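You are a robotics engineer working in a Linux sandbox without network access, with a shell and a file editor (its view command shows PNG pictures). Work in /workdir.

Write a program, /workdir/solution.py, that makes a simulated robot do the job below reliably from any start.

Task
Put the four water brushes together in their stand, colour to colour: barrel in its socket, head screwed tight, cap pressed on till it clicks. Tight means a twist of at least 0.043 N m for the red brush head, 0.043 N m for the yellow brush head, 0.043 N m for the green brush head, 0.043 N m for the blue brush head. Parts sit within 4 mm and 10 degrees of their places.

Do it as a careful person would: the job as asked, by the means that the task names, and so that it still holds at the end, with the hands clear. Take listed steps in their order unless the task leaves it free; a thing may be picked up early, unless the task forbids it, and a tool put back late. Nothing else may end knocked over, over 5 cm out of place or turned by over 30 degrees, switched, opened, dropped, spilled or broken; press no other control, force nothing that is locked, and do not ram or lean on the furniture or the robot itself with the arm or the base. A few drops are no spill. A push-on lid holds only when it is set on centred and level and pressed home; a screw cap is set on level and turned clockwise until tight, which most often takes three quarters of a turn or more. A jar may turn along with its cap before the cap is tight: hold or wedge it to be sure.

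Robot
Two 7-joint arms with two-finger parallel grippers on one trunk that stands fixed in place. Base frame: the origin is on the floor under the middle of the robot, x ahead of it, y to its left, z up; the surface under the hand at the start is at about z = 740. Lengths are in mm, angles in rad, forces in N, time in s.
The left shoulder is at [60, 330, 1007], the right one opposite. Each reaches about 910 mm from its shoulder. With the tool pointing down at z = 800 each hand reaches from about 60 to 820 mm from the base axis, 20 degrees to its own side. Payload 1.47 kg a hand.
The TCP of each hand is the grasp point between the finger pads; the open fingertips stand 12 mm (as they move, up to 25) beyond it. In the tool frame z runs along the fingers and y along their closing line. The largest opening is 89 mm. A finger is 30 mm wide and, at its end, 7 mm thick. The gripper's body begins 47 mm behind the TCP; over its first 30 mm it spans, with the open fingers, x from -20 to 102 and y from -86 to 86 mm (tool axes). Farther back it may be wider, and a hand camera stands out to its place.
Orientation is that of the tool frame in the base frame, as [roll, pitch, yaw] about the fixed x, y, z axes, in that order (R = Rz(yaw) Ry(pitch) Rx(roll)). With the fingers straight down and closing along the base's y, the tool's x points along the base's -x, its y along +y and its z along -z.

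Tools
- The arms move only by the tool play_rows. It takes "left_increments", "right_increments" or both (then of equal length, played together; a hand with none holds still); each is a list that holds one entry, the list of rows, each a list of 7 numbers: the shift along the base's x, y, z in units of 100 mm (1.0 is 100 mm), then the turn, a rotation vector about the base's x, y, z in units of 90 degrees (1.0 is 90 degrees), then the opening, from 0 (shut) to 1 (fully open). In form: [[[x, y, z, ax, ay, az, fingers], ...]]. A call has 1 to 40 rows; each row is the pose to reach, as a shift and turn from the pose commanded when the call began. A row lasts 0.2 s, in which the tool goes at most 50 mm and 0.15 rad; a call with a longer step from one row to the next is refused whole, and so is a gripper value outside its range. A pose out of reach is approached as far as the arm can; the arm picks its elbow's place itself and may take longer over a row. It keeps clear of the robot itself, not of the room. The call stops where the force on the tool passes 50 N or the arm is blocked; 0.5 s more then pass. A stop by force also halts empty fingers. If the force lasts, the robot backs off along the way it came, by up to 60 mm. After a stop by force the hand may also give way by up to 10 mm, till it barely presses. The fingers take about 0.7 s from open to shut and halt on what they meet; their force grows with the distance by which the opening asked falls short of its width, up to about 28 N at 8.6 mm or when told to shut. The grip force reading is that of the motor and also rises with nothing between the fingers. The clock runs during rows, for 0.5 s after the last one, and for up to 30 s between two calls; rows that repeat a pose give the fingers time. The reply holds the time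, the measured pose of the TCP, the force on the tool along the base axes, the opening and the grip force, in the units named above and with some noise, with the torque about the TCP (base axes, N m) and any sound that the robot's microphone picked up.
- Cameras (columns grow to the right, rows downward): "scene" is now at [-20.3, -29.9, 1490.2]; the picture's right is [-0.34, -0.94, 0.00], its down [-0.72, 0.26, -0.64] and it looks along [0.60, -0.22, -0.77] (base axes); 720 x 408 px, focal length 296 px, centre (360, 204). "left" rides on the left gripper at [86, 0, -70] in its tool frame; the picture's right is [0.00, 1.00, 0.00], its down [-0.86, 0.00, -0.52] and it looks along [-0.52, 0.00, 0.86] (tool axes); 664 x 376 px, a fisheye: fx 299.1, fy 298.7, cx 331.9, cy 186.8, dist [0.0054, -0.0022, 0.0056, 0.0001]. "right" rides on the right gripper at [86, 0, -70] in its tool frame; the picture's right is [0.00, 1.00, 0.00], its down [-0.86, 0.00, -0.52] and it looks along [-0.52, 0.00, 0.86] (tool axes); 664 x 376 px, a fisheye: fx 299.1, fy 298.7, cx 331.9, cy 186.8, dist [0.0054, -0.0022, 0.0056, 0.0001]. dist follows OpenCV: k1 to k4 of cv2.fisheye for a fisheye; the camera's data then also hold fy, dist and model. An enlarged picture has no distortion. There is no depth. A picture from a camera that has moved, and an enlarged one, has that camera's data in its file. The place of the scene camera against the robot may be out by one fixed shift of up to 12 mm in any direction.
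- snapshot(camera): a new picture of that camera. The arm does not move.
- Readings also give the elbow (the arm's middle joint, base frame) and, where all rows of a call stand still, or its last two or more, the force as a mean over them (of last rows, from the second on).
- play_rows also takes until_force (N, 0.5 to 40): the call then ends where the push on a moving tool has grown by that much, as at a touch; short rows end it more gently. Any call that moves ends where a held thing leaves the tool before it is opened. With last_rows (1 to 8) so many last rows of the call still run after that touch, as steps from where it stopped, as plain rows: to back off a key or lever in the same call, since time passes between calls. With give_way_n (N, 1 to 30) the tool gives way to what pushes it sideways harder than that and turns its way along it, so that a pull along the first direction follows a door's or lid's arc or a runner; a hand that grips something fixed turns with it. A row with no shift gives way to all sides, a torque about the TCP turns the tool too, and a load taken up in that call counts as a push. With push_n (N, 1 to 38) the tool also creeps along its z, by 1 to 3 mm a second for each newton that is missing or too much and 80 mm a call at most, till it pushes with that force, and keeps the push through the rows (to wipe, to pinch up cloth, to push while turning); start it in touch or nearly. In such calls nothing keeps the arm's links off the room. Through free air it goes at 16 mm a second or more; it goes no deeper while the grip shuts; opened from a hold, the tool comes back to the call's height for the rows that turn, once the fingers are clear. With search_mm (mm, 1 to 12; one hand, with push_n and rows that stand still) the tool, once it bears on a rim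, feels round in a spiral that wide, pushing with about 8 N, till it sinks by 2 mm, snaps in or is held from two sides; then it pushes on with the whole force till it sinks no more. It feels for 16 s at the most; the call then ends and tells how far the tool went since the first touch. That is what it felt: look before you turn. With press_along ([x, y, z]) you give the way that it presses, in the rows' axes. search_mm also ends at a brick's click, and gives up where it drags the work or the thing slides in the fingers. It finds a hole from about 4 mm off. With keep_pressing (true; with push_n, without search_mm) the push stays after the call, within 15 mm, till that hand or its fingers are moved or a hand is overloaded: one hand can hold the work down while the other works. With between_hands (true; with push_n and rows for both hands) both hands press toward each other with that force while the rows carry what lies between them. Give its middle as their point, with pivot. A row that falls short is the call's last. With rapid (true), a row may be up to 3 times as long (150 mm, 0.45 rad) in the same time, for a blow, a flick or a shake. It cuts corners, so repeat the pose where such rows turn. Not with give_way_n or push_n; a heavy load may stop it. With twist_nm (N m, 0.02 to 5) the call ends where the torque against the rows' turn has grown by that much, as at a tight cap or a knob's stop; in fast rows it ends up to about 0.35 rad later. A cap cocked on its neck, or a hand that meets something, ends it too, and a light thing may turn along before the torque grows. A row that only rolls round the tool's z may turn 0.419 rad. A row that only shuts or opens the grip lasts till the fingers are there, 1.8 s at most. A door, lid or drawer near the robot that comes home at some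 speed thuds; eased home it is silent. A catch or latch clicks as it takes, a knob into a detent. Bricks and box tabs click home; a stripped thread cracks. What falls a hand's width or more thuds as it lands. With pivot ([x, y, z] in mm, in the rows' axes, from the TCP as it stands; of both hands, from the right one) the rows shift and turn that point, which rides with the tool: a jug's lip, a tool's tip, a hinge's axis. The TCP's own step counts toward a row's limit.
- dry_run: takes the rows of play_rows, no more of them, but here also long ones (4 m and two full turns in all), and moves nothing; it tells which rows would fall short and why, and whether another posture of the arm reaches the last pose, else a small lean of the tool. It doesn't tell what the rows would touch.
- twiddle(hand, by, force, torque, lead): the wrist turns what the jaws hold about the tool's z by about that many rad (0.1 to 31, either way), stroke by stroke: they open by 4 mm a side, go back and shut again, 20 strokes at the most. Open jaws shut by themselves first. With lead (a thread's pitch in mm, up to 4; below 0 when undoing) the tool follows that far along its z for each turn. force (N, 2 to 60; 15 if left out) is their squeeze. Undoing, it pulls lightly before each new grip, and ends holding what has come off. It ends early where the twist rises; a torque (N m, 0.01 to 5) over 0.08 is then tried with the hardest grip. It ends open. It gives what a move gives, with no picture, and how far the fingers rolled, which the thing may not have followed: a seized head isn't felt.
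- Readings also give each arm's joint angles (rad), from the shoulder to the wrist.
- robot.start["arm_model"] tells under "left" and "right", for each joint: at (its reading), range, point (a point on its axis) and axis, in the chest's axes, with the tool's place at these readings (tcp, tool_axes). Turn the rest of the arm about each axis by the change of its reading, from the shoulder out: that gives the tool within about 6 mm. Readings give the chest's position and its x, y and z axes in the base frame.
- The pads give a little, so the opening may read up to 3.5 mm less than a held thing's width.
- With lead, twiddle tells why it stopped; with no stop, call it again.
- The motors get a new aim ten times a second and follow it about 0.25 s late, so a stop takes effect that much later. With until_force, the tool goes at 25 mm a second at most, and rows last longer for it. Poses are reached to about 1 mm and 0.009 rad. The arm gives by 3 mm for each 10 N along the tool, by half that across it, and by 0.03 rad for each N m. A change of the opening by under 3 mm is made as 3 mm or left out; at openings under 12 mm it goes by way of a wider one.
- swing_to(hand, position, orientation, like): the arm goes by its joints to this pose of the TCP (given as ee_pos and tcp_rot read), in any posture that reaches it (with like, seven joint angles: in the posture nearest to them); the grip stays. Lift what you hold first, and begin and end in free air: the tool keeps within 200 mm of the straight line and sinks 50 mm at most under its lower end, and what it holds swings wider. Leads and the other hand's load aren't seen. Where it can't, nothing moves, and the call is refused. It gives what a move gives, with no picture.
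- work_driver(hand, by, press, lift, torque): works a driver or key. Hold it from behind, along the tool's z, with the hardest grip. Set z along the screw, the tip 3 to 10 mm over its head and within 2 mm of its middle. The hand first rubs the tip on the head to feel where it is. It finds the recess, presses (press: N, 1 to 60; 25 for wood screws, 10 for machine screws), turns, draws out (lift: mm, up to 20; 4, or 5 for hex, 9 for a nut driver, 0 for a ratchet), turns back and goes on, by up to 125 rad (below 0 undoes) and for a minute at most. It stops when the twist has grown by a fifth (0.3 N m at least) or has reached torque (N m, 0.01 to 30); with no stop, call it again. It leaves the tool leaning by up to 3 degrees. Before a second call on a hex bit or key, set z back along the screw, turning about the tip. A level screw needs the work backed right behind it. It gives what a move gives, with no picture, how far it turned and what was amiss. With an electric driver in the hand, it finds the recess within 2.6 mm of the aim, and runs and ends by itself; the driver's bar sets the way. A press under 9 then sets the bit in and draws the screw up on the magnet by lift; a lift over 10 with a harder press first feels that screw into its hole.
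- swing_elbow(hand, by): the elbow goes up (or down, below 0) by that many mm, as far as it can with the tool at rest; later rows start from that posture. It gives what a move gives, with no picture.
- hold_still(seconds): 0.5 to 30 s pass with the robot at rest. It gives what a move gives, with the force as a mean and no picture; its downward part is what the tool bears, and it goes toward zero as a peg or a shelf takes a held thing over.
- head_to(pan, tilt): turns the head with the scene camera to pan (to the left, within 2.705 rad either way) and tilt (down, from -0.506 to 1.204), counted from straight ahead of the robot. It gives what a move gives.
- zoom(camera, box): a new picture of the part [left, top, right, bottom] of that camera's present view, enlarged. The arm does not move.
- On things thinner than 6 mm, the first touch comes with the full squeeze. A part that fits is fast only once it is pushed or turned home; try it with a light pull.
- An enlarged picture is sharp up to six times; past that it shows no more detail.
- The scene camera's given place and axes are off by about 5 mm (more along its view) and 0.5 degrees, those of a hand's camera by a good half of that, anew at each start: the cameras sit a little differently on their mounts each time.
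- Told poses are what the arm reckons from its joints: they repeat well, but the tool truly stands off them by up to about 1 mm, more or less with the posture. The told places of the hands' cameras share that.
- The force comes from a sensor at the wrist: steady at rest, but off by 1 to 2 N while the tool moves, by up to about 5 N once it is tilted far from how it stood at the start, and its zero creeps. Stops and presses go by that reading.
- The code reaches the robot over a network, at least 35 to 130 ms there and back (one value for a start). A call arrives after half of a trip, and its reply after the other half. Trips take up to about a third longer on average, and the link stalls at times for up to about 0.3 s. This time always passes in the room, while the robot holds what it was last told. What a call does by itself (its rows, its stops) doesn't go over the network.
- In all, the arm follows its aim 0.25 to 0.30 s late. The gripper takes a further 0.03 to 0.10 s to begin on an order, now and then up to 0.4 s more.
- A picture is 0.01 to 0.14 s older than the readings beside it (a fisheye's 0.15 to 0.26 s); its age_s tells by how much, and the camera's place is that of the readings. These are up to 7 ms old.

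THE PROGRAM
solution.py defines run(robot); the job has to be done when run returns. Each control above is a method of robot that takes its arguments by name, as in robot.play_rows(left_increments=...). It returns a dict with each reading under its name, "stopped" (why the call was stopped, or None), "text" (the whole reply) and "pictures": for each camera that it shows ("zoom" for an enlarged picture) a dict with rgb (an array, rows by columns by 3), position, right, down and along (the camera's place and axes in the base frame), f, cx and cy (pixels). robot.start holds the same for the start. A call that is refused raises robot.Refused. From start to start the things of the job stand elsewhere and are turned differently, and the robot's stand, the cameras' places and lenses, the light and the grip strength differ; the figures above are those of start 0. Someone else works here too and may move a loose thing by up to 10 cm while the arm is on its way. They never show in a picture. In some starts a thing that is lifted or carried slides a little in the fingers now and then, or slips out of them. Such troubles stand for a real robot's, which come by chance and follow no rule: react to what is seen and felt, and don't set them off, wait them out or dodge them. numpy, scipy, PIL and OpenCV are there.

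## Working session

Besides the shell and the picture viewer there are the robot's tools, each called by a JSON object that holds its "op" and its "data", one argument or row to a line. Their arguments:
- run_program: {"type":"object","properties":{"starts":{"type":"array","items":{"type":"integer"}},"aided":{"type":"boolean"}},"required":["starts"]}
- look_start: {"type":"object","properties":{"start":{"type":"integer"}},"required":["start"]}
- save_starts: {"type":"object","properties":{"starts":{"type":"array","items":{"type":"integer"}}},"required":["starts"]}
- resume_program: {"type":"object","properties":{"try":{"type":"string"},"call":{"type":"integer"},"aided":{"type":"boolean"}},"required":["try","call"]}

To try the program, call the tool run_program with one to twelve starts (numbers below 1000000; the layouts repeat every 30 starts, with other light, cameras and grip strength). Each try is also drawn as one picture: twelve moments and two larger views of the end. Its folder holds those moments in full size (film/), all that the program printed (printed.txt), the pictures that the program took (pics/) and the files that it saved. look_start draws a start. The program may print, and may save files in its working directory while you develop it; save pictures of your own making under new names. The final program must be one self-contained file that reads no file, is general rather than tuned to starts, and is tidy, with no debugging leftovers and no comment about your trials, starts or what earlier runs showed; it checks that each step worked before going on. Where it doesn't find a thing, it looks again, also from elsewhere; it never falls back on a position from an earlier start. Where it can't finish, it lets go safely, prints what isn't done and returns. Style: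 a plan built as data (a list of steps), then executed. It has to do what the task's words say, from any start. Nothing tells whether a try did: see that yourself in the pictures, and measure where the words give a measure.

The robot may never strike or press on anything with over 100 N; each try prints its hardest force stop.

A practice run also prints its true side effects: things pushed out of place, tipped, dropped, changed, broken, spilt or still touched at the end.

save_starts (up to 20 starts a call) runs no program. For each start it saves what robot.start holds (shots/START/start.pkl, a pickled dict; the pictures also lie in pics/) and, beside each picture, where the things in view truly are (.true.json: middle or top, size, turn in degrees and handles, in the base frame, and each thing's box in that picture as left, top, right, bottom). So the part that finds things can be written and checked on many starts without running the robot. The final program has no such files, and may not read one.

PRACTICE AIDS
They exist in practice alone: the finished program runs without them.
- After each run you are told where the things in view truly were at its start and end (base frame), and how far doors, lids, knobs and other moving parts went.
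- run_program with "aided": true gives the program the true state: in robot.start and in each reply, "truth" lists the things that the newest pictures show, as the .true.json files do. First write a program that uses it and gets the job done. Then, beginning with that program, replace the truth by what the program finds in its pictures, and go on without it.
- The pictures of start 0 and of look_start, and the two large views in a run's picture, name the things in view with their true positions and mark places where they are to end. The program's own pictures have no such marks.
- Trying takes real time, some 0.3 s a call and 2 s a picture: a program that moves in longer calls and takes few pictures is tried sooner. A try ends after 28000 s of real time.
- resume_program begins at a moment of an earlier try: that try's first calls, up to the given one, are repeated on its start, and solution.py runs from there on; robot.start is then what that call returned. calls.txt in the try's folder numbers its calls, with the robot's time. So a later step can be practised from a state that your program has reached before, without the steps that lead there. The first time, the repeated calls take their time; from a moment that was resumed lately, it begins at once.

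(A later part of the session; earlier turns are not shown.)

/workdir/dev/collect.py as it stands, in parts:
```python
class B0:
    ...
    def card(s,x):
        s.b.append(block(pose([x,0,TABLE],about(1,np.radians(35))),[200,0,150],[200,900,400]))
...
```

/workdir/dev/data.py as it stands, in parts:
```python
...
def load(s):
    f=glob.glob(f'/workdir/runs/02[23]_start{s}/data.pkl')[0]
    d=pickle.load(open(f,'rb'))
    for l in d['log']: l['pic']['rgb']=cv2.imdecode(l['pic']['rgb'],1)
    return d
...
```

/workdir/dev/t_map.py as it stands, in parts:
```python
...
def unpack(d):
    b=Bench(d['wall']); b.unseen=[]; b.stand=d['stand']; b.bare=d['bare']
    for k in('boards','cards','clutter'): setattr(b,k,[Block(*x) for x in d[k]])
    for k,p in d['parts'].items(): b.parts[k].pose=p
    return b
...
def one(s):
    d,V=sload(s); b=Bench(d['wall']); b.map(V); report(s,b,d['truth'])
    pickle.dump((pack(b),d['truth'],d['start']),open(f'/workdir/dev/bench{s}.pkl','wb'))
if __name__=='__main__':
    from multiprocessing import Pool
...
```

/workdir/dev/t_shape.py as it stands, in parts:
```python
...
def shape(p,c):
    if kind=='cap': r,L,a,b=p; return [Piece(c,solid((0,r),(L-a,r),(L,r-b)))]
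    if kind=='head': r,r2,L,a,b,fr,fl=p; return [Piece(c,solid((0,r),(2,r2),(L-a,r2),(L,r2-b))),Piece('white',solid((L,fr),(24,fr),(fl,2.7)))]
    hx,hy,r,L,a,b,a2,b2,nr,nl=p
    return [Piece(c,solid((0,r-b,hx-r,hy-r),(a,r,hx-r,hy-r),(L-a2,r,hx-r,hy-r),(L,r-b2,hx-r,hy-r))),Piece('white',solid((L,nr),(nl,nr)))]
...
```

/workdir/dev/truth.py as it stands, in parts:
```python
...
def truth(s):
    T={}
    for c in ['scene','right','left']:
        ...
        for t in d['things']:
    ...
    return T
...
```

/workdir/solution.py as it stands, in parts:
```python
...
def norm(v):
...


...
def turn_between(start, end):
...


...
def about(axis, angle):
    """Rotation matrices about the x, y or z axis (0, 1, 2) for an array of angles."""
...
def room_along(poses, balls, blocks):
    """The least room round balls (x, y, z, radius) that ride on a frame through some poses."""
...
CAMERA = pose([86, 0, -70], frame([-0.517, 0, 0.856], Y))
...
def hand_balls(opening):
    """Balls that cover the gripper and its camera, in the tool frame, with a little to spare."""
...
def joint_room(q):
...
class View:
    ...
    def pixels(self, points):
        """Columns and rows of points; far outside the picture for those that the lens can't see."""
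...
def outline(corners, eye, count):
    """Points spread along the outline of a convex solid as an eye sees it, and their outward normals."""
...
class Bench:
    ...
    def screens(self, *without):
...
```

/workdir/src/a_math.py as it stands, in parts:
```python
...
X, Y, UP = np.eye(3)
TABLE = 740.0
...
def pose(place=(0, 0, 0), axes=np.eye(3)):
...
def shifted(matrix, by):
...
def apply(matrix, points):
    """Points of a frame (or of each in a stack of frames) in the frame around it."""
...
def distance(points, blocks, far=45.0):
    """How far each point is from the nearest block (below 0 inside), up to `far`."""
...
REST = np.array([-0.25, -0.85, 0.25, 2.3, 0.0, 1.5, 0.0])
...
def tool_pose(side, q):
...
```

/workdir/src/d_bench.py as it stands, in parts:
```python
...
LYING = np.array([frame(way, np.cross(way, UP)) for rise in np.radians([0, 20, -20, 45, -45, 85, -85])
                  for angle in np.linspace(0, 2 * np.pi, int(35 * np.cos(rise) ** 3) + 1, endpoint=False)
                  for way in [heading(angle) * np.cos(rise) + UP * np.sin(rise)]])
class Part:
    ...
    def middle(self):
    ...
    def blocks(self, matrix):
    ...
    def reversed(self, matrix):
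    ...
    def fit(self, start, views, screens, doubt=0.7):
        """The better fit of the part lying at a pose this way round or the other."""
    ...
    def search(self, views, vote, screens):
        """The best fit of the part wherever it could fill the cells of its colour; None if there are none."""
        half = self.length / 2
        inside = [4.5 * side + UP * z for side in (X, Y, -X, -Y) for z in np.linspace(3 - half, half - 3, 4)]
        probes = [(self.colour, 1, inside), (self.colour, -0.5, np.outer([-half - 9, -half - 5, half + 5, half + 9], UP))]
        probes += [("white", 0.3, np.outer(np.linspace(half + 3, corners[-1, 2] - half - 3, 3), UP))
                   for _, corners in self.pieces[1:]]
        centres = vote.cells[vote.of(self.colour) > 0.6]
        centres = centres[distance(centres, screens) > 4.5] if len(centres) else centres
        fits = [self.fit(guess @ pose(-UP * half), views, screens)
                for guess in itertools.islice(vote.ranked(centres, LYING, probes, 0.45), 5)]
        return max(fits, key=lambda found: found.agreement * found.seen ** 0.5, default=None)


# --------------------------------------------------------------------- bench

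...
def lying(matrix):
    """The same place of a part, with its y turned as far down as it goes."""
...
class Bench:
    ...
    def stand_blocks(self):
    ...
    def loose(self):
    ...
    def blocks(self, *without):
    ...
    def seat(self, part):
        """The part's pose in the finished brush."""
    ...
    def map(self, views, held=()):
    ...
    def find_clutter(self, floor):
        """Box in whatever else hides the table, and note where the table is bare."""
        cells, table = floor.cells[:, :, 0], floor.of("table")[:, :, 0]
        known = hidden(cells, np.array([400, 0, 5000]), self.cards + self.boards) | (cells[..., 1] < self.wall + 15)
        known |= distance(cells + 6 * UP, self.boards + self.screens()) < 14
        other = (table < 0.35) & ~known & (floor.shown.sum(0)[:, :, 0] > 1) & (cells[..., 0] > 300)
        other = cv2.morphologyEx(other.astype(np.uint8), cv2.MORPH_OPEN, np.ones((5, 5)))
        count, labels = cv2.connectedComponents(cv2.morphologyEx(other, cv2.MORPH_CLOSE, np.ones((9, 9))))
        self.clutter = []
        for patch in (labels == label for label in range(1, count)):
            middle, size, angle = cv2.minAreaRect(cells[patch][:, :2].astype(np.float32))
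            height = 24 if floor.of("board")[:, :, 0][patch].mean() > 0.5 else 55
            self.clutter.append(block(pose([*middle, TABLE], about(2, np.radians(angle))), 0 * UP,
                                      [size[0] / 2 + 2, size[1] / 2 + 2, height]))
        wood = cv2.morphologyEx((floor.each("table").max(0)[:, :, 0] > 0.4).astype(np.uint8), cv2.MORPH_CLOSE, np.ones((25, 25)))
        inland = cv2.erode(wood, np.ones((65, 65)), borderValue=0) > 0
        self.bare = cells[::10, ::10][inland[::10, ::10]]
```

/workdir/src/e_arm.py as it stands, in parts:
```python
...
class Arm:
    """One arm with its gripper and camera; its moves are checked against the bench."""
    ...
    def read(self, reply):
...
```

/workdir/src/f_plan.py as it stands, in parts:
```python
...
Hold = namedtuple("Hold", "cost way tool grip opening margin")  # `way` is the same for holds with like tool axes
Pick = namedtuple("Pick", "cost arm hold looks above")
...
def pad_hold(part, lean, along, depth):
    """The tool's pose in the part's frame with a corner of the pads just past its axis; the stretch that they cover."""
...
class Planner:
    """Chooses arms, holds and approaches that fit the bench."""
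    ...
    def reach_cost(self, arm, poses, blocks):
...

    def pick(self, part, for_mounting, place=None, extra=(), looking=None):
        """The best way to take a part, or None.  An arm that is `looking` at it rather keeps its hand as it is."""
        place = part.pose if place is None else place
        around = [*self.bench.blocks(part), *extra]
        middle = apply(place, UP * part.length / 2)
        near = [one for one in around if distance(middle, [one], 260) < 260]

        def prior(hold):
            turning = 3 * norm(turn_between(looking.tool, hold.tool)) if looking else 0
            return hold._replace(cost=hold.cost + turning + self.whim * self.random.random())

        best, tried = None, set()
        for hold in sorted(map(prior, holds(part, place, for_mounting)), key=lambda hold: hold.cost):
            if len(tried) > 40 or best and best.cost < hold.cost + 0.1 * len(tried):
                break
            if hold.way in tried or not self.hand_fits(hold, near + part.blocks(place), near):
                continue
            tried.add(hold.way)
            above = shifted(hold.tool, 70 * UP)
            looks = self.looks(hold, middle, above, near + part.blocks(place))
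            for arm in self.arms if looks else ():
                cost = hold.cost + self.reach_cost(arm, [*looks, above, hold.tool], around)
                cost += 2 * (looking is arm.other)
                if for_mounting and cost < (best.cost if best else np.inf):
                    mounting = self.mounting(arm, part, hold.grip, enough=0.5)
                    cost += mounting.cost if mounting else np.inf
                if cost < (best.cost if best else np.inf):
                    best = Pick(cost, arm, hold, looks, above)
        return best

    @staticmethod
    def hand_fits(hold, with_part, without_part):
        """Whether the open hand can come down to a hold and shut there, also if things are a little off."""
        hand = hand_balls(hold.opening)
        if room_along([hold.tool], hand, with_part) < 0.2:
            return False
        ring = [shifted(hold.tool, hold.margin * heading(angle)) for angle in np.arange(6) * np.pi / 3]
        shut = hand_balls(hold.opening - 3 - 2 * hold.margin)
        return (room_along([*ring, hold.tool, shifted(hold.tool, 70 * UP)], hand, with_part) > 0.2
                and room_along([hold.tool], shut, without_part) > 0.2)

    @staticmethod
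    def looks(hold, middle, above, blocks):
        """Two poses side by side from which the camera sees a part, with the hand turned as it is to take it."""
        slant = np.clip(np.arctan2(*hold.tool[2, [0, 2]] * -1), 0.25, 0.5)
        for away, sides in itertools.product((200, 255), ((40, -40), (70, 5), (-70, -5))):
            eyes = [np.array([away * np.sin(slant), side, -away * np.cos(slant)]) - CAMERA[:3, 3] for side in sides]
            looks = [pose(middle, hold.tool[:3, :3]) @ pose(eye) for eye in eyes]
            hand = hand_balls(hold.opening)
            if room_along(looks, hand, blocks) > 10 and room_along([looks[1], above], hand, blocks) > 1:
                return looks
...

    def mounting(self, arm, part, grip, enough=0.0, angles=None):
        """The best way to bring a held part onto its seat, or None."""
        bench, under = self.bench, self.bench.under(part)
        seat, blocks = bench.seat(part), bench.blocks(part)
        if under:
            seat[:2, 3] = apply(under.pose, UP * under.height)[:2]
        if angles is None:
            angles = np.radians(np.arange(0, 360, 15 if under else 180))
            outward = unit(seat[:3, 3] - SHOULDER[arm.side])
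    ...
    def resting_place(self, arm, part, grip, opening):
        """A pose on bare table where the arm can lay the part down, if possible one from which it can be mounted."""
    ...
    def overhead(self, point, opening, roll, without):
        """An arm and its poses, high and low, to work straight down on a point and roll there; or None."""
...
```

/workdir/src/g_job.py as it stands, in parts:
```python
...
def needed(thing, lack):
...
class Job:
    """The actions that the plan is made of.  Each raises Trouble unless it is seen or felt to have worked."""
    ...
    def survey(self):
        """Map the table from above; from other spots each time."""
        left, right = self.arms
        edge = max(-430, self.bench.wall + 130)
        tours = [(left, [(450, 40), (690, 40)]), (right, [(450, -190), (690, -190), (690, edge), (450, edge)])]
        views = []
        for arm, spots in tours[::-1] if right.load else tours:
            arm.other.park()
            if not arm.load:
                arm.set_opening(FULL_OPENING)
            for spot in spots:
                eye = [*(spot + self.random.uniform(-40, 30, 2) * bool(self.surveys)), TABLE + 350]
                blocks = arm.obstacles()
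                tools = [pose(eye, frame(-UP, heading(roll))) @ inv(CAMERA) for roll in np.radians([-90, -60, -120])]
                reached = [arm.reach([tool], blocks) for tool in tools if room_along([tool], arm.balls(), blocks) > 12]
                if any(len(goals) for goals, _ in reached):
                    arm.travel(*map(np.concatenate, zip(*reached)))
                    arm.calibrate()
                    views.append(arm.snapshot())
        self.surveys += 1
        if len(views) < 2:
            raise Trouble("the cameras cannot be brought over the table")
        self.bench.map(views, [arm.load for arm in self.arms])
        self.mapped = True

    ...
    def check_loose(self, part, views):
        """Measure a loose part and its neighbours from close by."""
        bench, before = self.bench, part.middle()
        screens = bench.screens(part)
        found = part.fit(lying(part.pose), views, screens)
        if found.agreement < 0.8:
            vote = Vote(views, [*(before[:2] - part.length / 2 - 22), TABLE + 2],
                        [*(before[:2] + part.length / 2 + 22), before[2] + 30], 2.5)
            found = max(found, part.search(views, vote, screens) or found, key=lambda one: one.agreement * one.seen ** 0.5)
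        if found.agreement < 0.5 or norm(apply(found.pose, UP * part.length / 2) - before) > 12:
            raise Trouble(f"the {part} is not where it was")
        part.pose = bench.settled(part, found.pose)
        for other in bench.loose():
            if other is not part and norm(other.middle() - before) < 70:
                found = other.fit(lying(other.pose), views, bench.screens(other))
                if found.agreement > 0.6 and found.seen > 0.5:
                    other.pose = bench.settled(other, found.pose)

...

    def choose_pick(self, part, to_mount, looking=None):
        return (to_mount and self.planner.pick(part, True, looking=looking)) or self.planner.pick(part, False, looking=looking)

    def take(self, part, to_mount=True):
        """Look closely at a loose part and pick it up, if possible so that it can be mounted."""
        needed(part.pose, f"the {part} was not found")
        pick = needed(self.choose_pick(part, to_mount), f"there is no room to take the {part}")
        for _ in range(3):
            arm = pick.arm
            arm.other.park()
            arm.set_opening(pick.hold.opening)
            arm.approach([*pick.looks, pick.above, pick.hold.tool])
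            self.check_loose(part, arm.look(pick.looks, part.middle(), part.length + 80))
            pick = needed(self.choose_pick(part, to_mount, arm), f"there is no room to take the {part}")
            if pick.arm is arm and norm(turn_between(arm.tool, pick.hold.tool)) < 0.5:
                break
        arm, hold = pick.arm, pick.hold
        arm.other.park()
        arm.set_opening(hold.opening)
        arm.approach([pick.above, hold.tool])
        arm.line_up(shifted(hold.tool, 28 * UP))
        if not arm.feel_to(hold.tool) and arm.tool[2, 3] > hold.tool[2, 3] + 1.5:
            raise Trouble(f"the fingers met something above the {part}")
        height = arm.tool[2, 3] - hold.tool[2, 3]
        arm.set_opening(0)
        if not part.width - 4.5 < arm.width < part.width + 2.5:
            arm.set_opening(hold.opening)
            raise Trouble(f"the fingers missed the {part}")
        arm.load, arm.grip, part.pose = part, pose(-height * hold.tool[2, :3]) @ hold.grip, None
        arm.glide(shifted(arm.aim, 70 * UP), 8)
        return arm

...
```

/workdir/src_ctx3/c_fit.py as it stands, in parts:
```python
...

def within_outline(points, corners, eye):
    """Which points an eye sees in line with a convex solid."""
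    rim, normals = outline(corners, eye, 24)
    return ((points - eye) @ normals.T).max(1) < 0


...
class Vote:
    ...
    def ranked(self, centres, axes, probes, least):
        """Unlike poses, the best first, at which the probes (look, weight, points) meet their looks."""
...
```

View /workdir/pics/m1.png

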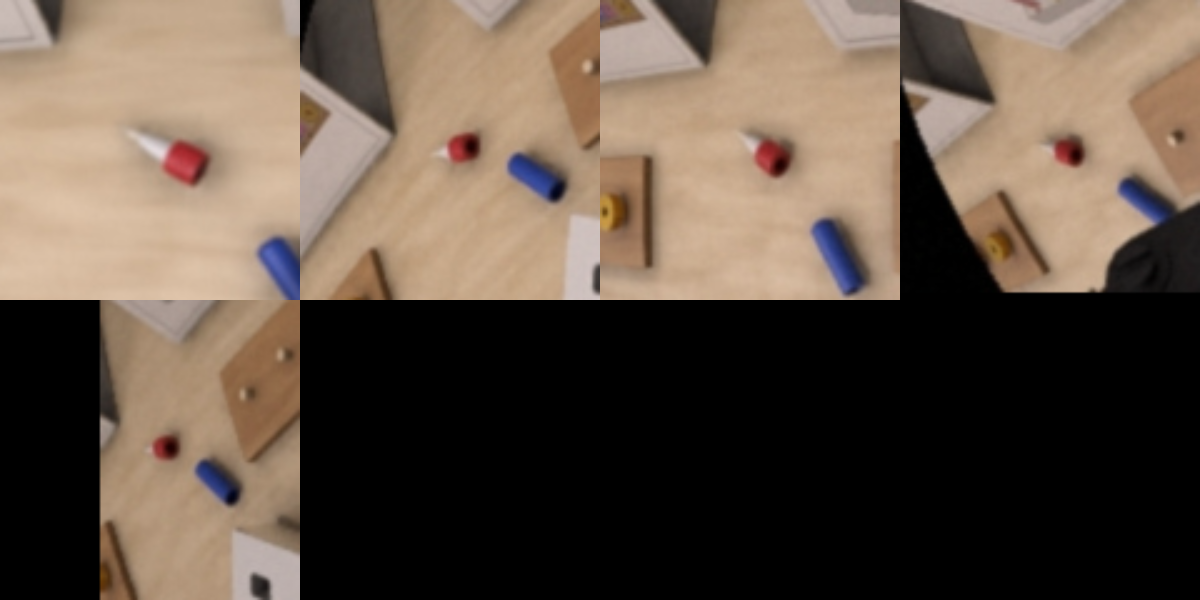

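```bash
cd /workdir; python3 - <<'E'
p='src/d_bench.py'; s=open(p).read()
a=s.index("        fits = [self.fit(guess @ pose(-UP * half)"); b=s.index("# --------------------------------------------------------------------- bench")
s=s[:a]+'''        fits = []
        for guess in itertools.islice(vote.ranked(centres, LYING, probes, 0.45), 14):
            fits.append(self.fit(guess @ pose(-UP * half), views, screens))
            if len(fits) >= 4 and best_fit(fits).agreement > 0.65:
                break
        return best_fit(fits + [self.fit(lying(best_fit(fits).pose), views, screens)]) if fits else None


'''+s[b:]
s=s.replace('''        known |= distance(cells + 6''','''        for card in self.cards:
            known |= apply(inv(card.pose), cells)[..., 0] > -55
        known |= distance(cells + 6''')
open(p,'w').write(s)
p='src/c_fit.py'; s=open(p).read()
s=s.replace('''def within_outline''','''def best_fit(fits):
    return max(fits, key=lambda found: found.agreement * found.seen ** 0.5)


def within_outline''')
open(p,'w').write(s)
p='src/g_job.py'; s=open(p).read()
s=s.replace("found = max(found, part.search(views, vote, screens) or found, key=lambda one: one.agreement * one.seen ** 0.5)","found = best_fit([found, part.search(views, vote, screens) or found])")
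s=s.replace('''        edge = max(-430, self.bench.wall + 130)
        tours = [(left, [(450, 40), (690, 40)]), (right, [(450, -190), (690, -190), (690, edge), (450, edge)])]
''','''        rows = self.bench.wall + np.array([150, 380, 600, 780])
        tours = [(arm, [(450, first), (690, first), (690, second), (450, second)])
                 for arm, first, second in ((left, rows[2], rows[3]), (right, rows[1], rows[0]))]
''')
open(p,'w').write(s)
E
cd dev; cat > t_plan.py <<'E'
from t_map import *
class R: 
    Refused=Exception
def setup(s):
    d,T,st=pickle.load(open(f'/workdir/dev/bench{s}.pkl','rb')); b=unpack(d); r=R(); r.start=st
    A=[Arm(r,h,b,1) for h in('left','right')]; A[0].other,A[1].other=A[1],A[0]
    for a in A: a.q=REST.copy(); a.tool=tool_pose(a.side,a.q)
    return b,A,Planner(b,A)
def desc(p): return f'{p.arm.side[0]}{p.hold.way[:4]}m{p.hold.margin}c{p.cost:.1f}'.replace(' ','')
def sim(s,flip=False):
    b,A,P=setup(s); out=[]; t0=time.time()
    if flip:
        for p in b.loose():
            if p.kind=='cap': p.pose=p.reversed(p.pose)
    def stage(p,why):
        k=P.pick(p,False)
        if not k: out.append(f'{p}: NO HOLD'); return False
        pl=P.resting_place(k.arm,p,k.hold.grip,p.width+12)
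        out.append(f'{p}: {why} {desc(k)}'+('' if pl is not None else ' NO PLACE'))
        if pl is None: return False
        p.pose=pl; return True
    br=[o for p in b.parts.values() for o in p.blocks(b.seat(p))]
    for p in b.loose():
        if distance(p.middle(),b.stand_blocks(),150)<150 and not P.pick(p,False,extra=br): stage(p,'room')
    for p in b.parts.values():
        if p.pose is not None:
            k=P.pick(p,True)
            if not k and stage(p,'stage'):
                k=P.pick(p,True)
                if not k: out.append(f'{p}: NO MOUNT')
            if k and k.cost>5: out.append(f'{p} {desc(k)}')
        p.pose=b.seat(p); p.mounted=True
        if p.kind!='barrel':
            br=[o for o in b.parts.values() if o.colour==p.colour]
            o=P.overhead(np.r_[p.middle()[:2],TABLE+(134 if p.kind=='head' else 187)],34 if p.kind=='head' else 4,2.8*(p.kind=='head'),br)
            if not o: out.append(f'{p}: NO OVERHEAD')
    print(s,'t%.0f'%(time.time()-t0),' | '.join(out),flush=True)
if __name__=='__main__':
    from multiprocessing import Pool
    Pool(2).map(sim,[int(a) for a in sys.argv[1:]],1)
E
export OMP_NUM_THREADS=1 OPENBLAS_NUM_THREADS=1; python3 t_map.py 11 7; time python3 t_plan.py 0 1 2 3 4 5 6 7 8 9 10 11
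```

```text
11 wall -492.0 stand [ 0.21 -0.75] -0.3 boards 12 cards 2 clutter 2 | red head [ 2.31 -2.43  2.99] -30
7 wall -540.0 stand [-1.62  0.79] 0.2 boards 12 cards 2 clutter 2 | red barrel [-4.44 -0.39  0.17] -1 | yellow barrel [-3.96 -0.77  0.13] 0 | green barrel [-4.7  -1.07  0.25] -1
1 t8 green barrel r(25,0,0,0)m4.5c5.4 | red head r(38,0,14,0)m4.5c7.6 | green head: stage l(25,1,0,0)m4.5c0.4 | blue head: stage r(0,0,0,0)m4.5c0.5
0 t10 green barrel: stage r(0,0,0,0)m4.5c0.4 | blue barrel: stage r(0,0,0,0)m4.5c0.4 | blue barrel r(45,0,0,0)m4.5c6.6 | red cap: stage r(25,1,0,25)m4.5c2.6
2 t13 red barrel: stage r(0,0,0,0)m4.5c0.4 | red head: stage r(25,1,-14,0)m4.5c1.7 | yellow head: stage r(25,1,0,0)m4.5c0.4 | blue head: stage r(25,1,0,0)m4.5c0.5 | yellow cap r(35,0,14,0)m2c5.0 | blue cap: stage r(0,0,14,0)m0.7c8.0
3 t13 red barrel: stage r(25,1,0,0)m4.5c0.5 | yellow barrel: stage r(0,0,0,0)m4.5c0.4 | green barrel: stage r(25,1,0,0)m4.5c0.5 | blue barrel: stage r(0,0,0,0)m4.5c0.4 | blue head: stage r(0,0,0,0)m4.5c0.9 | yellow cap: stage r(25,1,0,0)m4.5c0.5 | blue cap r(25,0,-14,0)m0.7c7.9
5 t15 red barrel: stage r(0,0,0,0)m4.5c0.4 | yellow barrel: stage r(25,1,0,0)m4.5c0.6 | green barrel: stage r(0,0,0,0)m4.5c0.4 | blue barrel: stage r(0,0,0,0)m4.5c0.4 | yellow cap r(15,0,14,0)m0.7c10.1
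4 t26 yellow barrel: stage r(0,0,0,0)m4.5c0.5 | green barrel: stage r(0,0,0,0)m4.5c0.4 | green barrel r(45,0,0,0)m4.5c5.9 | blue barrel: stage r(0,0,0,0)m4.5c0.6 | blue barrel r(45,0,0,0)m4.5c6.4 | red head r(53,0,0,0)m2c6.7 | yellow head: stage r(25,1,0,0)m4.5c0.5 | green head: stage r(25,0,14,25)m4.5c4.0 | blue head: stage r(45,0,0,25)m4.5c3.9 | yellow cap r(25,0,14,0)m2c5.6 | green cap r(15,0,14,0)m0.7c10.1
6 t10 red head: stage r(45,1,0,0)m2c3.5 | green head: stage r(25,1,0,0)m4.5c0.5 | green cap: stage r(25,1,0,0)m4.5c0.5
7 t12 yellow barrel r(25,0,0,0)m4.5c6.8 | red head: stage r(25,1,-14,0)m4.5c2.1 | yellow head: stage r(25,0,0,0)m4.5c0.3 | green head: stage r(25,1,-14,0)m4.5c2.3 | blue head: stage r(25,1,0,0)m4.5c0.4
8 t17 red barrel: stage r(25,1,0,0)m4.5c0.5 | yellow barrel: stage r(25,1,0,0)m4.5c0.5 | green barrel: stage r(25,1,0,0)m4.5c0.5 | blue barrel: stage r(0,0,0,0)m4.5c0.4 | red head: stage r(25,0,14,45)m4.5c5.7 | yellow head: stage r(25,0,0,0)m4.5c0.2 | green head: stage r(0,0,0,0)m4.5c0.4 | blue head: stage r(25,1,0,0)m4.5c0.5 | red cap: stage r(25,1,0,0)m4.5c0.5 | blue cap: stage r(25,1,0,0)m4.5c0.4
9 t10 red head: stage l(0,0,0,0)m4.5c0.5 | blue head: stage r(0,1,0,0)m4.5c0.7 | blue cap r(15,0,-14,0)m2c6.7
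11 t10 red barrel: stage r(0,0,0,0)m4.5c0.4 | yellow barrel r(25,0,0,0)m4.5c6.7 | blue barrel: stage r(25,1,0,0)m4.5c0.5 | red head: stage l(45,0,14,-25)m4.5c3.9 | yellow head l(38,0,14,0)m0.7c6.8 | yellow cap: stage r(25,1,0,0)m4.5c0.5 | blue cap l(15,0,-14,0)m2c6.2
10 t16 yellow barrel: stage r(0,0,0,0)m4.5c0.6 | green barrel: stage r(0,0,0,0)m4.5c0.4 | red head: stage r(25,1,14,0)m0.7c7.4 | yellow head: stage r(25,1,0,0)m4.5c0.4 | red cap: stage r(0,1,0,0)m4.5c0.7 | blue cap: stage r(25,1,0,0)m4.5c0.6
real	1m22.078s
user	2m41.004s
sys	0m0.060s
```

```bash
cd /workdir/dev; cat > t2.py <<'E'
from t_plan import *
for s in (0,3,5,8,10,4):
    b,A,P=setup(s); a=A[1]
    for c in('yellow','green'):
        p=b.parts[c,'barrel']; out=[]
        for lean in(10,18,25,35,45):
            h,lo,hi=pad_hold(p,np.radians(lean),86,6); T=lying(p.pose)@h; H=Hold(0,0,T,inv(h),32,4.5); bl=b.blocks(p); ab=shifted(T,70*UP)
            L=P.looks(H,p.middle(),ab,b.blocks()); m=P.mounting(a,p,H.grip)
            out.append('%d: g%.1f L%.1f m%.1f'%(lean,P.reach_cost(a,[ab,T],bl),P.reach_cost(a,[*L,ab,T],bl) if L else -1,m.cost if m else np.inf))
        print(s,c,' | '.join(out))
E
OMP_NUM_THREADS=1 python3 t2.py
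```

```text
0 yellow 10: g0.0 L0.1 minf | 18: g0.0 L0.7 minf | 25: g0.1 L1.2 m2.4 | 35: g0.1 Linf m1.0 | 45: ginf Linf m0.8
0 green 10: g0.0 L0.1 minf | 18: g0.0 L0.1 minf | 25: g0.0 L1.2 minf | 35: g0.1 Linf m2.9 | 45: ginf Linf m1.6
3 yellow 10: g0.1 L0.7 minf | 18: g0.3 L1.1 minf | 25: g0.3 Linf minf | 35: ginf Linf m0.4 | 45: ginf Linf m0.3
3 green 10: g0.0 L0.1 minf | 18: g0.0 L5.5 minf | 25: g0.3 Linf m1.6 | 35: ginf Linf m0.5 | 45: ginf Linf m0.3
5 yellow 10: g0.3 L1.2 minf | 18: g0.3 L1.8 minf | 25: g0.6 L2.3 minf | 35: g0.3 Linf minf | 45: ginf Linf m2.1
5 green 10: g0.0 L0.1 minf | 18: g0.0 L0.2 minf | 25: g0.0 L1.3 minf | 35: g0.3 Linf minf | 45: ginf Linf minf
8 yellow 10: g0.4 L1.0 minf | 18: g0.6 Linf minf | 25: ginf Linf m1.8 | 35: ginf Linf m0.5 | 45: ginf Linf m0.3
8 green 10: g0.0 L2.0 minf | 18: g1.1 Linf minf | 25: ginf Linf minf | 35: ginf Linf m2.1 | 45: ginf Linf m0.3
10 yellow 10: g0.1 L0.7 minf | 18: g0.3 L1.2 minf | 25: g0.3 L1.4 minf | 35: g0.3 Linf m1.1 | 45: g0.8 Linf m0.9
10 green 10: g0.4 L0.4 minf | 18: g1.2 L-1.0 minf | 25: g2.2 L-1.0 m2.6 | 35: ginf L-1.0 m0.5 | 45: ginf L-1.0 m0.4
4 yellow 10: g0.3 L0.7 minf | 18: g0.6 L1.4 minf | 25: g0.6 L1.9 minf | 35: g0.7 Linf m2.1 | 45: g0.9 Linf m1.7
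4 green 10: g0.1 L0.6 minf | 18: g2.1 Linf minf | 25: ginf L-1.0 minf | 35: ginf L-1.0 minf | 45: ginf L-1.0 m2.7
```

```bash
cd /workdir; python3 - <<'E'
p='src/f_plan.py'; s=open(p).read()
a=s.index('    @staticmethod\n    def looks'); b=s.index('    def mounting')
s=s[:a]+'''    @staticmethod
    def looks(hold, middle, above, blocks):
        """Pairs of poses from which to see a part, with their costs: best with the hand turned as it is to take it."""
        lean, hand = np.arctan2(hold.tool[2, 0], -hold.tool[2, 2]), hand_balls(hold.opening)
        for pitch in (0, 0.25 - lean) if lean > 0.35 else (0,):
            over, slant = pose(middle, hold.tool[:3, :3] @ about(1, pitch)), np.clip(lean + pitch, 0.25, 0.5)
            for away, sides in itertools.product((200, 255), ((40, -40), (70, 5), (-70, -5))):
                pair = [over @ pose([away * np.sin(slant), side, -away * np.cos(slant)] - CAMERA[:3, 3]) for side in sides]
                if room_along(pair, hand, blocks) > 10 and room_along([pair[1], above], hand, blocks) > 1:
                    yield abs(pitch), pair
                    break

'''+s[b:]
a=s.index('            looks = self.looks('); b=s.index('        return best\n\n    @staticmethod\n    def hand_fits')
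s=s[:a]+'''            views = list(self.looks(hold, middle, above, near + part.blocks(place)))
            for arm, (cost, looks) in itertools.product(self.arms, views):
                cost += hold.cost + self.reach_cost(arm, [*looks, above, hold.tool], around)
                cost += 2 * bool(earlier and earlier.arm is not arm)
                if for_mounting and cost < (best.cost if best else np.inf):
                    mounting = self.mounting(arm, part, hold.grip, enough=0.5)
                    cost += mounting.cost if mounting else np.inf
                if cost < (best.cost if best else np.inf):
                    best = Pick(cost, arm, hold, looks, above)
'''+s[b:]
s=s.replace('''extra=(), looking=None):
        """The best way to take a part, or None.  An arm that is `looking` at it rather keeps its hand as it is."""''','''extra=(), earlier=None):
        """The best way to take a part, or None; rather one like the `earlier` choice."""''')
s=s.replace("3 * norm(turn_between(looking.tool, hold.tool)) if looking else 0","3 * norm(turn_between(earlier.hold.tool, hold.tool)) if earlier else 0")
open(p,'w').write(s)
p='src/g_job.py'; s=open(p).read()
s=s.replace('''    def choose_pick(self, part, to_mount, looking=None):
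        return (to_mount and self.planner.pick(part, True, looking=looking)) or self.planner.pick(part, False, looking=looking)
''','''    def choose_pick(self, part, to_mount, earlier=None):
        pick = to_mount and self.planner.pick(part, True, earlier=earlier)
        return needed(pick or self.planner.pick(part, False, earlier=earlier), f"there is no room to take the {part}")
''')
s=s.replace('''        pick = needed(self.choose_pick(part, to_mount), f"there is no room to take the {part}")
''','''        pick = self.choose_pick(part, to_mount)
''')
s=s.replace('''            pick = needed(self.choose_pick(part, to_mount, arm), f"there is no room to take the {part}")
            if pick.arm is arm and norm(turn_between(arm.tool, pick.hold.tool)) < 0.5:
''','''            earlier, pick = pick, self.choose_pick(part, to_mount, pick)
            if pick.arm is arm and norm(turn_between(earlier.hold.tool, pick.hold.tool)) < 0.5:
''')
open(p,'w').write(s)
E
cat > dev/debug.py <<'E'


# ---- development aids
import pickle, time, traceback
np.set_printoptions(precision=1, suppress=True, linewidth=200)
_run = run
LOG = []
def D(*a): open('debug.txt', 'a').write(' '.join(f'{x:.2f}' if isinstance(x, float) else str(x) for x in a) + '\n')
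class Spy:
    def __init__(s, robot): s.r = robot; s.Refused = robot.Refused; s.start = robot.start; s.n = 0; s.truth = {}; s.t = 0; s.pics = 0
    def __getattr__(s, n):
        def f(**k):
            s.n += 1
            try: r = getattr(s.r, n)(**k)
            except s.Refused as e: D('   REFUSED', n, str(e)[:150]); raise
            s.t = r.get('time', s.t); s.pics += n in ('zoom', 'snapshot')
            for t in r.get('truth', []): s.truth[t['name']] = t
            if r.get('stopped') or r.get('heard') or 'out of reach' in r.get('text', ''):
                D('   #%d' % s.n, n, str(r.get('stopped'))[:60], r.get('heard', ''), 'OUT OF REACH' * ('out of reach' in r['text']))
            if 'search_mm' in k: D('   search:', [l for l in r['text'].split('\n') if not l.startswith(('left', 'right', 'chest', 'head', 'time'))])
            return r
        return f
def err(part, M):
    t = SPY.truth.get(f'{part.colour} brush {part.kind}')
    return '' if t is None else f"err {apply(M, UP * part.height / 2) - t['centre']} tilt {np.degrees(np.arccos(M[2, 2])):.0f}/{t['tilt']}"
_fit = fit; LAST = []
def fit(*a, **k):
    f = _fit(*a, **k); LAST.append((f, a)); del LAST[:-40]; return f
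def picture(tag, f, pieces, views):
    ims = []
    for v in views:
        im = np.ascontiguousarray(v.rgb[..., ::-1]).copy()
        for p in pieces:
            for x, y in v.pixels(outline(apply(f, p.corners), v.eye, 70)[0]): cv2.circle(im, (int(x * 4), int(y * 4)), 5, (0, 255, 255), -1, cv2.LINE_AA, 2)
        ims.append(cv2.resize(im, (int(im.shape[1] * 400 / im.shape[0]), 400), interpolation=cv2.INTER_AREA))
    cv2.imwrite(f'd{SPY.n:04d}_{tag}.jpg', np.hstack(ims))
def wrap(cls, name, before=None, after=None):
    raw = cls.__dict__[name]; static = isinstance(raw, staticmethod); f = raw.__func__ if static else raw
    def g(*a, **k):
        b = a if static else a[1:]
        memo = before(*b, **k) if before else None
        r = None
        try:
            r = f(*a, **k); return r
        finally:
            if after: after(memo, r, *b, **k)
    setattr(cls, name, staticmethod(g) if static else g)
def a_stand(m, r, views):
    f, a = LAST[-1]; t = SPY.truth.get('brush stand')
    D('  stand ag', float(f.agreement), 'seen', float(f.seen), 'moved', (f.pose - a[1])[:3, 3], 'err', t and f.pose[:2, 3] - t['centre'][:2])
    if f.agreement < 0.6: picture('stand', f.pose, a[0], views)
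def a_mounted(m, r, part, views, *x):
    f, a = LAST[-1]; D('  mounted', part, 'ag', float(f.agreement), 'seen', float(f.seen), 'moved', (f.pose - a[1])[:3, 3], 'z', float(f.pose[2, 3]), err(part, f.pose))
    picture('mounted', f.pose, a[0], views)
def a_loose(m, r, part, views):
    f = _fit(part.pieces, part.pose, views, (.01,) * 6, 1, JOB.bench.screens(part))
    D('  loose', part, 'ag', float(f.agreement), 'moved', part.middle() - m, err(part, part.pose)); picture('loose', part.pose, part.pieces, views)
def a_grip(m, r, arm):
    f, a = LAST[-1]; d = inv(a[1]) @ f.pose
    D('  grip ag', float(f.agreement), 'seen', float(f.seen), 'base moved', d[:3, 3], 'turn', np.degrees(turn_between(np.eye(4), d)), err(arm.load, f.pose)); picture('grip', f.pose, a[0], a[2])
def a_pick(m, p, part, *x):
    D('  pick', part, p and f'{p.arm.side} {p.hold.way} m{p.hold.margin} cost {p.cost:.1f} depth {-apply(p.hold.grip, 0 * UP)[1] * 0:.0f}'[:-8], 'cpu', time.process_time() - m)
wrap(Job, 'check_stand', None, a_stand); wrap(Job, 'check_mounted', None, a_mounted); wrap(Job, 'check_loose', lambda p, v: p.middle(), a_loose)
wrap(Job, 'check_grip', None, a_grip); wrap(Job, 'choose_pick', lambda *a: time.process_time(), a_pick)
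wrap(Job, 'insert', None, lambda m, r, arm, part, way: D('  insert', arm.side, 'angle %.0f' % np.degrees(way.angle), 'cost', float(way.cost), 'left', arm.tool[:3, 3] - way.tool[:3, 3], 'F', arm.force, 'w', arm.width))
wrap(Job, 'lay_down', lambda arm: D('  lay down', arm.load, '#%d' % SPY.n))
wrap(Job, 'survey', lambda: D(' survey #%d' % SPY.n), lambda m, r: D('  missing', [str(p) for p in JOB.bench.parts.values() if p.pose is None], [(a.offset, bool(a.calibrated)) for a in JOB.arms]))
wrap(Job, 'attempt', lambda step: D(step.name, '#%d' % SPY.n, 't', float(SPY.t)))
_call = Arm.call; TW = [0, 0]
def call(arm, control, **k):
    r = _call(arm, control, **k)
    if control == 'twiddle':
        TW[0] += r['fingers rolled']; TW[1] = max(TW[1], norm(arm.force))
        if r['stopped']: D('  twiddled', arm.side, float(TW[0]), 'maxF', float(TW[1]), 'z', arm.tool[2, 3], 'room', float(joint_room(arm.q))); TW[:] = 0, 0
    return r
Arm.call = call
_init = Job.__init__
def init(self, robot):
    global JOB; JOB = self; _init(self, robot)
Job.__init__ = init
_print = print
def print(*a): D('!!', *a, '#%d' % SPY.n); _print(*a)
def run(robot):
    global SPY; SPY = Spy(robot); t0 = time.time()
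    try: _run(SPY)
    except Exception: D(traceback.format_exc()); raise
    finally: D('end calls', SPY.n, 'pics', SPY.pics, 'wall', time.time() - t0, 'cpu', time.process_time())
E
cat src/*.py dev/debug.py > solution.py; python3 -c "import solution"; cd dev; export OMP_NUM_THREADS=1;  python3 t_plan.py 0 3 5 10 | cut -c1-330
```

```text
3 t9 yellow barrel r(35,0,0,0)m4.5c5.9 | blue head: stage r(0,0,0,0)m4.5c0.9 | yellow cap: stage r(25,1,0,0)m4.5c0.4
0 t10 blue barrel r(45,0,0,0)m4.5c5.9 | red cap: stage r(25,1,0,0)m4.5c0.6
10 t12 green barrel r(35,0,0,0)m4.5c5.6 | red head: stage r(25,1,14,0)m0.7c7.4 | blue cap: stage r(25,1,0,0)m4.5c0.4
5 t19 red barrel: stage r(25,0,0,0)m4.5c0.3 | red barrel r(45,0,0,0)m4.5c7.1 | yellow barrel: stage r(25,1,0,0)m4.5c0.5 | yellow barrel r(45,0,0,0)m4.5c7.2 | green barrel: stage r(25,0,0,0)m4.5c0.2 | green barrel l(25,0,0,0)m4.5c5.7 | blue barrel: stage r(25,1,0,0)m4.5c0.5 | blue barrel l(35,0,0,0)m4.5c6.7 | yellow cap r(15,0,14
```

{"op": "run_program", "data": {
  "starts": [0,9],
  "aided": true
}}

```text
start 0: the program crashed; ended at 377 s after 217 calls; force stops 0; side effects: blue barrel is still touched; picture: runs/026_start0/film.png
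truly, at the start (base frame, mm): brush stand middle [492.0, -121.0, 760.0], turned -99.0 degrees; red brush barrel middle [547.0, -413.0, 764.0], turned -90.0 degrees; yellow brush barrel middle [547.0, -310.0, 764.0], turned -90.0 degrees; green brush barrel middle [547.0, -465.0, 764.0], turned -90.0 degrees; blue brush barrel middle [547.0, -361.0, 764.0], turned -90.0 degrees; red brush head middle [625.0, -221.0, 748.0], turned -123.0 degrees; red brush cap middle [746.0, -410.0, 747.0], turned -62.0 degrees; yellow brush head middle [600.0, -109.0, 746.0], turned 69.0 degrees; yellow brush cap middle [635.0, -485.0, 748.0], turned -19.0 degrees; green brush head middle [719.0, -94.0, 754.0], turned 15.0 degrees; green brush cap middle [705.0, -178.0, 756.0], turned 131.0 degrees; blue brush head middle [417.0, -426.0, 748.0], turned 97.0 degrees; blue brush cap middle [750.0, -255.0, 748.0], turned -14.0 degrees; barrel board middle [545.0, -387.0, 748.0], turned -90.0 degrees; stamp frame middle [555.0, 223.0, 774.0], turned -90.0 degrees
truly, at the end (base frame, mm): brush stand middle [492.0, -122.0, 760.0], turned -99.0 degrees; red brush barrel middle [511.0, -39.0, 799.0], turned -99.0 degrees; yellow brush barrel middle [502.0, -95.0, 799.0], turned -99.0 degrees; green brush barrel middle [494.0, -150.0, 799.0], turned -102.0 degrees; blue brush barrel middle [565.0, -219.0, 920.0], turned -99.0 degrees; red brush head middle [625.0, -221.0, 748.0], turned -123.0 degrees; red brush cap middle [746.0, -410.0, 747.0], turned -62.0 degrees; yellow brush head middle [600.0, -109.0, 746.0], turned 69.0 degrees; yellow brush cap middle [635.0, -485.0, 748.0], turned -19.0 degrees; green brush head middle [719.0, -94.0, 754.0], turned 15.0 degrees; green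 brush cap middle [705.0, -178.0, 756.0], turned 131.0 degrees; blue brush head middle [417.0, -426.0, 748.0], turned 97.0 degrees; blue brush cap middle [750.0, -255.0, 748.0], turned -14.0 degrees; peg board middle [685.0, -248.0, 749.0], turned -90.0 degrees; barrel board middle [545.0, -388.0, 748.0], turned -90.0 degrees; water brush leaflet middle [881.0, -241.0, 873.0], turned -90.0 degrees
stand the blue barrel: the right hand did not get where it was sent
stand the blue barrel: the blue barrel is not where it was
Traceback (most recent call last):
  File "solution.py", line 1604, in run
    try: _run(SPY)
         ~~~~^^^^^
  File "solution.py", line 1516, in run
    if (step.after is None or step.after in done) and job.attempt(step):
                                                      ~~~~~~~~~~~^^^^^^
  File "solution.py", line 1563, in g
    r = f(*a, **k); return r
  File "solution.py", line 1486, in attempt
    step.action(self, *step.things)
    ~~~~~~~~~~~^^^^^^^^^^^^^^^^^^^^
  File "solution.py", line 1372, in mount
    return self.set_on(arm, part, way)
           ~~~~~~~~~~~^^^^^^^^^^^^^^^^
  File "solution.py", line 1381, in set_on
    self.check_stand([overview])
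    ~~~~~~~~~~~~~~~~^^^^^^^^^^^^
  File "solution.py", line 1563, in g
    r = f(*a, **k); return r
  File "solution.py", line 1266, in check_stand
    found = fit(bench.landmarks(), bench.stand, views, LEVEL, 6.0)
                ~~~~~~~~~~~~~~~^^
  File "solution.py", line 677, in landmarks
    return DOTS + [Piece(part.colour, apply(inv(self.stand) @ part.pose, part.pieces[0].corners))
                                            ~~~~~~~~~~~~~~~~^~~~~~~~~~~
ValueError: matmul: Input operand 1 does not have enough dimensions (has 0, gufunc core with signature (n?,k),(k,m?)->(n?,m?) requires 1)

start 9: the program crashed; ended at 588 s after 329 calls; force stops 0; side effects: yellow head is still touched; picture: runs/026_start9/film.png
truly, at the start (base frame, mm): brush stand middle [546.0, 44.0, 760.0], turned -102.0 degrees; red brush barrel middle [500.0, -331.0, 764.0], turned -79.0 degrees; yellow brush barrel middle [480.0, -229.0, 764.0], turned -79.0 degrees; green brush barrel middle [510.0, -382.0, 764.0], turned -79.0 degrees; blue brush barrel middle [490.0, -280.0, 764.0], turned -79.0 degrees; red brush head middle [652.0, 79.0, 748.0], turned 122.0 degrees; red brush cap middle [755.0, -402.0, 748.0], turned -84.0 degrees; yellow brush head middle [759.0, -184.0, 755.0], turned -171.0 degrees; yellow brush cap middle [695.0, -241.0, 753.0], turned 124.0 degrees; green brush head middle [697.0, -193.0, 752.0], turned -155.0 degrees; green brush cap middle [545.0, -126.0, 747.0], turned -91.0 degrees; blue brush head middle [646.0, 1.0, 748.0], turned 30.0 degrees; blue brush cap middle [507.0, -121.0, 747.0], turned -21.0 degrees; stamp frame middle [605.0, 323.0, 774.0], turned -90.0 degrees; barrel board middle [494.0, -305.0, 748.0],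 turned -79.0 degrees; thumb nut middle [730.0, 303.0, 756.0], turned 90.0 degrees
truly, at the end (base frame, mm): brush stand middle [546.0, 44.0, 760.0], turned -102.0 degrees; red brush barrel middle [568.0, 125.0, 799.0], turned -106.0 degrees; yellow brush barrel middle [476.0, 20.0, 894.0], turned -51.0 degrees; green brush barrel middle [546.0, 16.0, 799.0], turned -102.0 degrees; blue brush barrel middle [534.0, -39.0, 799.0], turned -102.0 degrees; red brush head middle [568.0, 125.0, 868.0], turned 53.0 degrees; red brush cap middle [755.0, -402.0, 748.0], turned -84.0 degrees; yellow brush head middle [506.0, 40.0, 957.0], turned -153.0 degrees; yellow brush cap middle [695.0, -241.0, 753.0], turned 124.0 degrees; green brush head middle [697.0, -193.0, 752.0], turned -155.0 degrees; green brush cap middle [545.0, -126.0, 747.0], turned -91.0 degrees; blue brush head middle [646.0, 1.0, 748.0], turned 30.0 degrees; blue brush cap middle [507.0, -121.0, 747.0], turned -21.0 degrees; stamp frame middle [605.0, 323.0, 774.0], turned -90.0 degrees; peg board middle [736.0, -156.0, 749.0], turned -86.0 degrees; barrel board middle [494.0, -305.0, 748.0], turned -79.0 degrees
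set on the yellow head: the right hand did not get where it was sent
Traceback (most recent call last):
  File "solution.py", line 1604, in run
    try: _run(SPY)
         ~~~~^^^^^
  File "solution.py", line 1516, in run
    if (step.after is None or step.after in done) and job.attempt(step):
                                                      ~~~~~~~~~~~^^^^^^
  File "solution.py", line 1563, in g
    r = f(*a, **k); return r
  File "solution.py", line 1486, in attempt
    step.action(self, *step.things)
    ~~~~~~~~~~~^^^^^^^^^^^^^^^^^^^^
  File "solution.py", line 1372, in mount
    return self.set_on(arm, part, way)
           ~~~~~~~~~~~^^^^^^^^^^^^^^^^
  File "solution.py", line 1381, in set_on
    self.check_stand([overview])
    ~~~~~~~~~~~~~~~~^^^^^^^^^^^^
  File "solution.py", line 1563, in g
    r = f(*a, **k); return r
  File "solution.py", line 1266, in check_stand
    found = fit(bench.landmarks(), bench.stand, views, LEVEL, 6.0)
                ~~~~~~~~~~~~~~~^^
  File "solution.py", line 677, in landmarks
    return DOTS + [Piece(part.colour, apply(inv(self.stand) @ part.pose, part.pieces[0].corners))
                                            ~~~~~~~~~~~~~~~~^~~~~~~~~~~
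ValueError: matmul: Input operand 1 does not have enough dimensions (has 0, gufunc core with signature (n?,k),(k,m?)->(n?,m?) requires 1)
```

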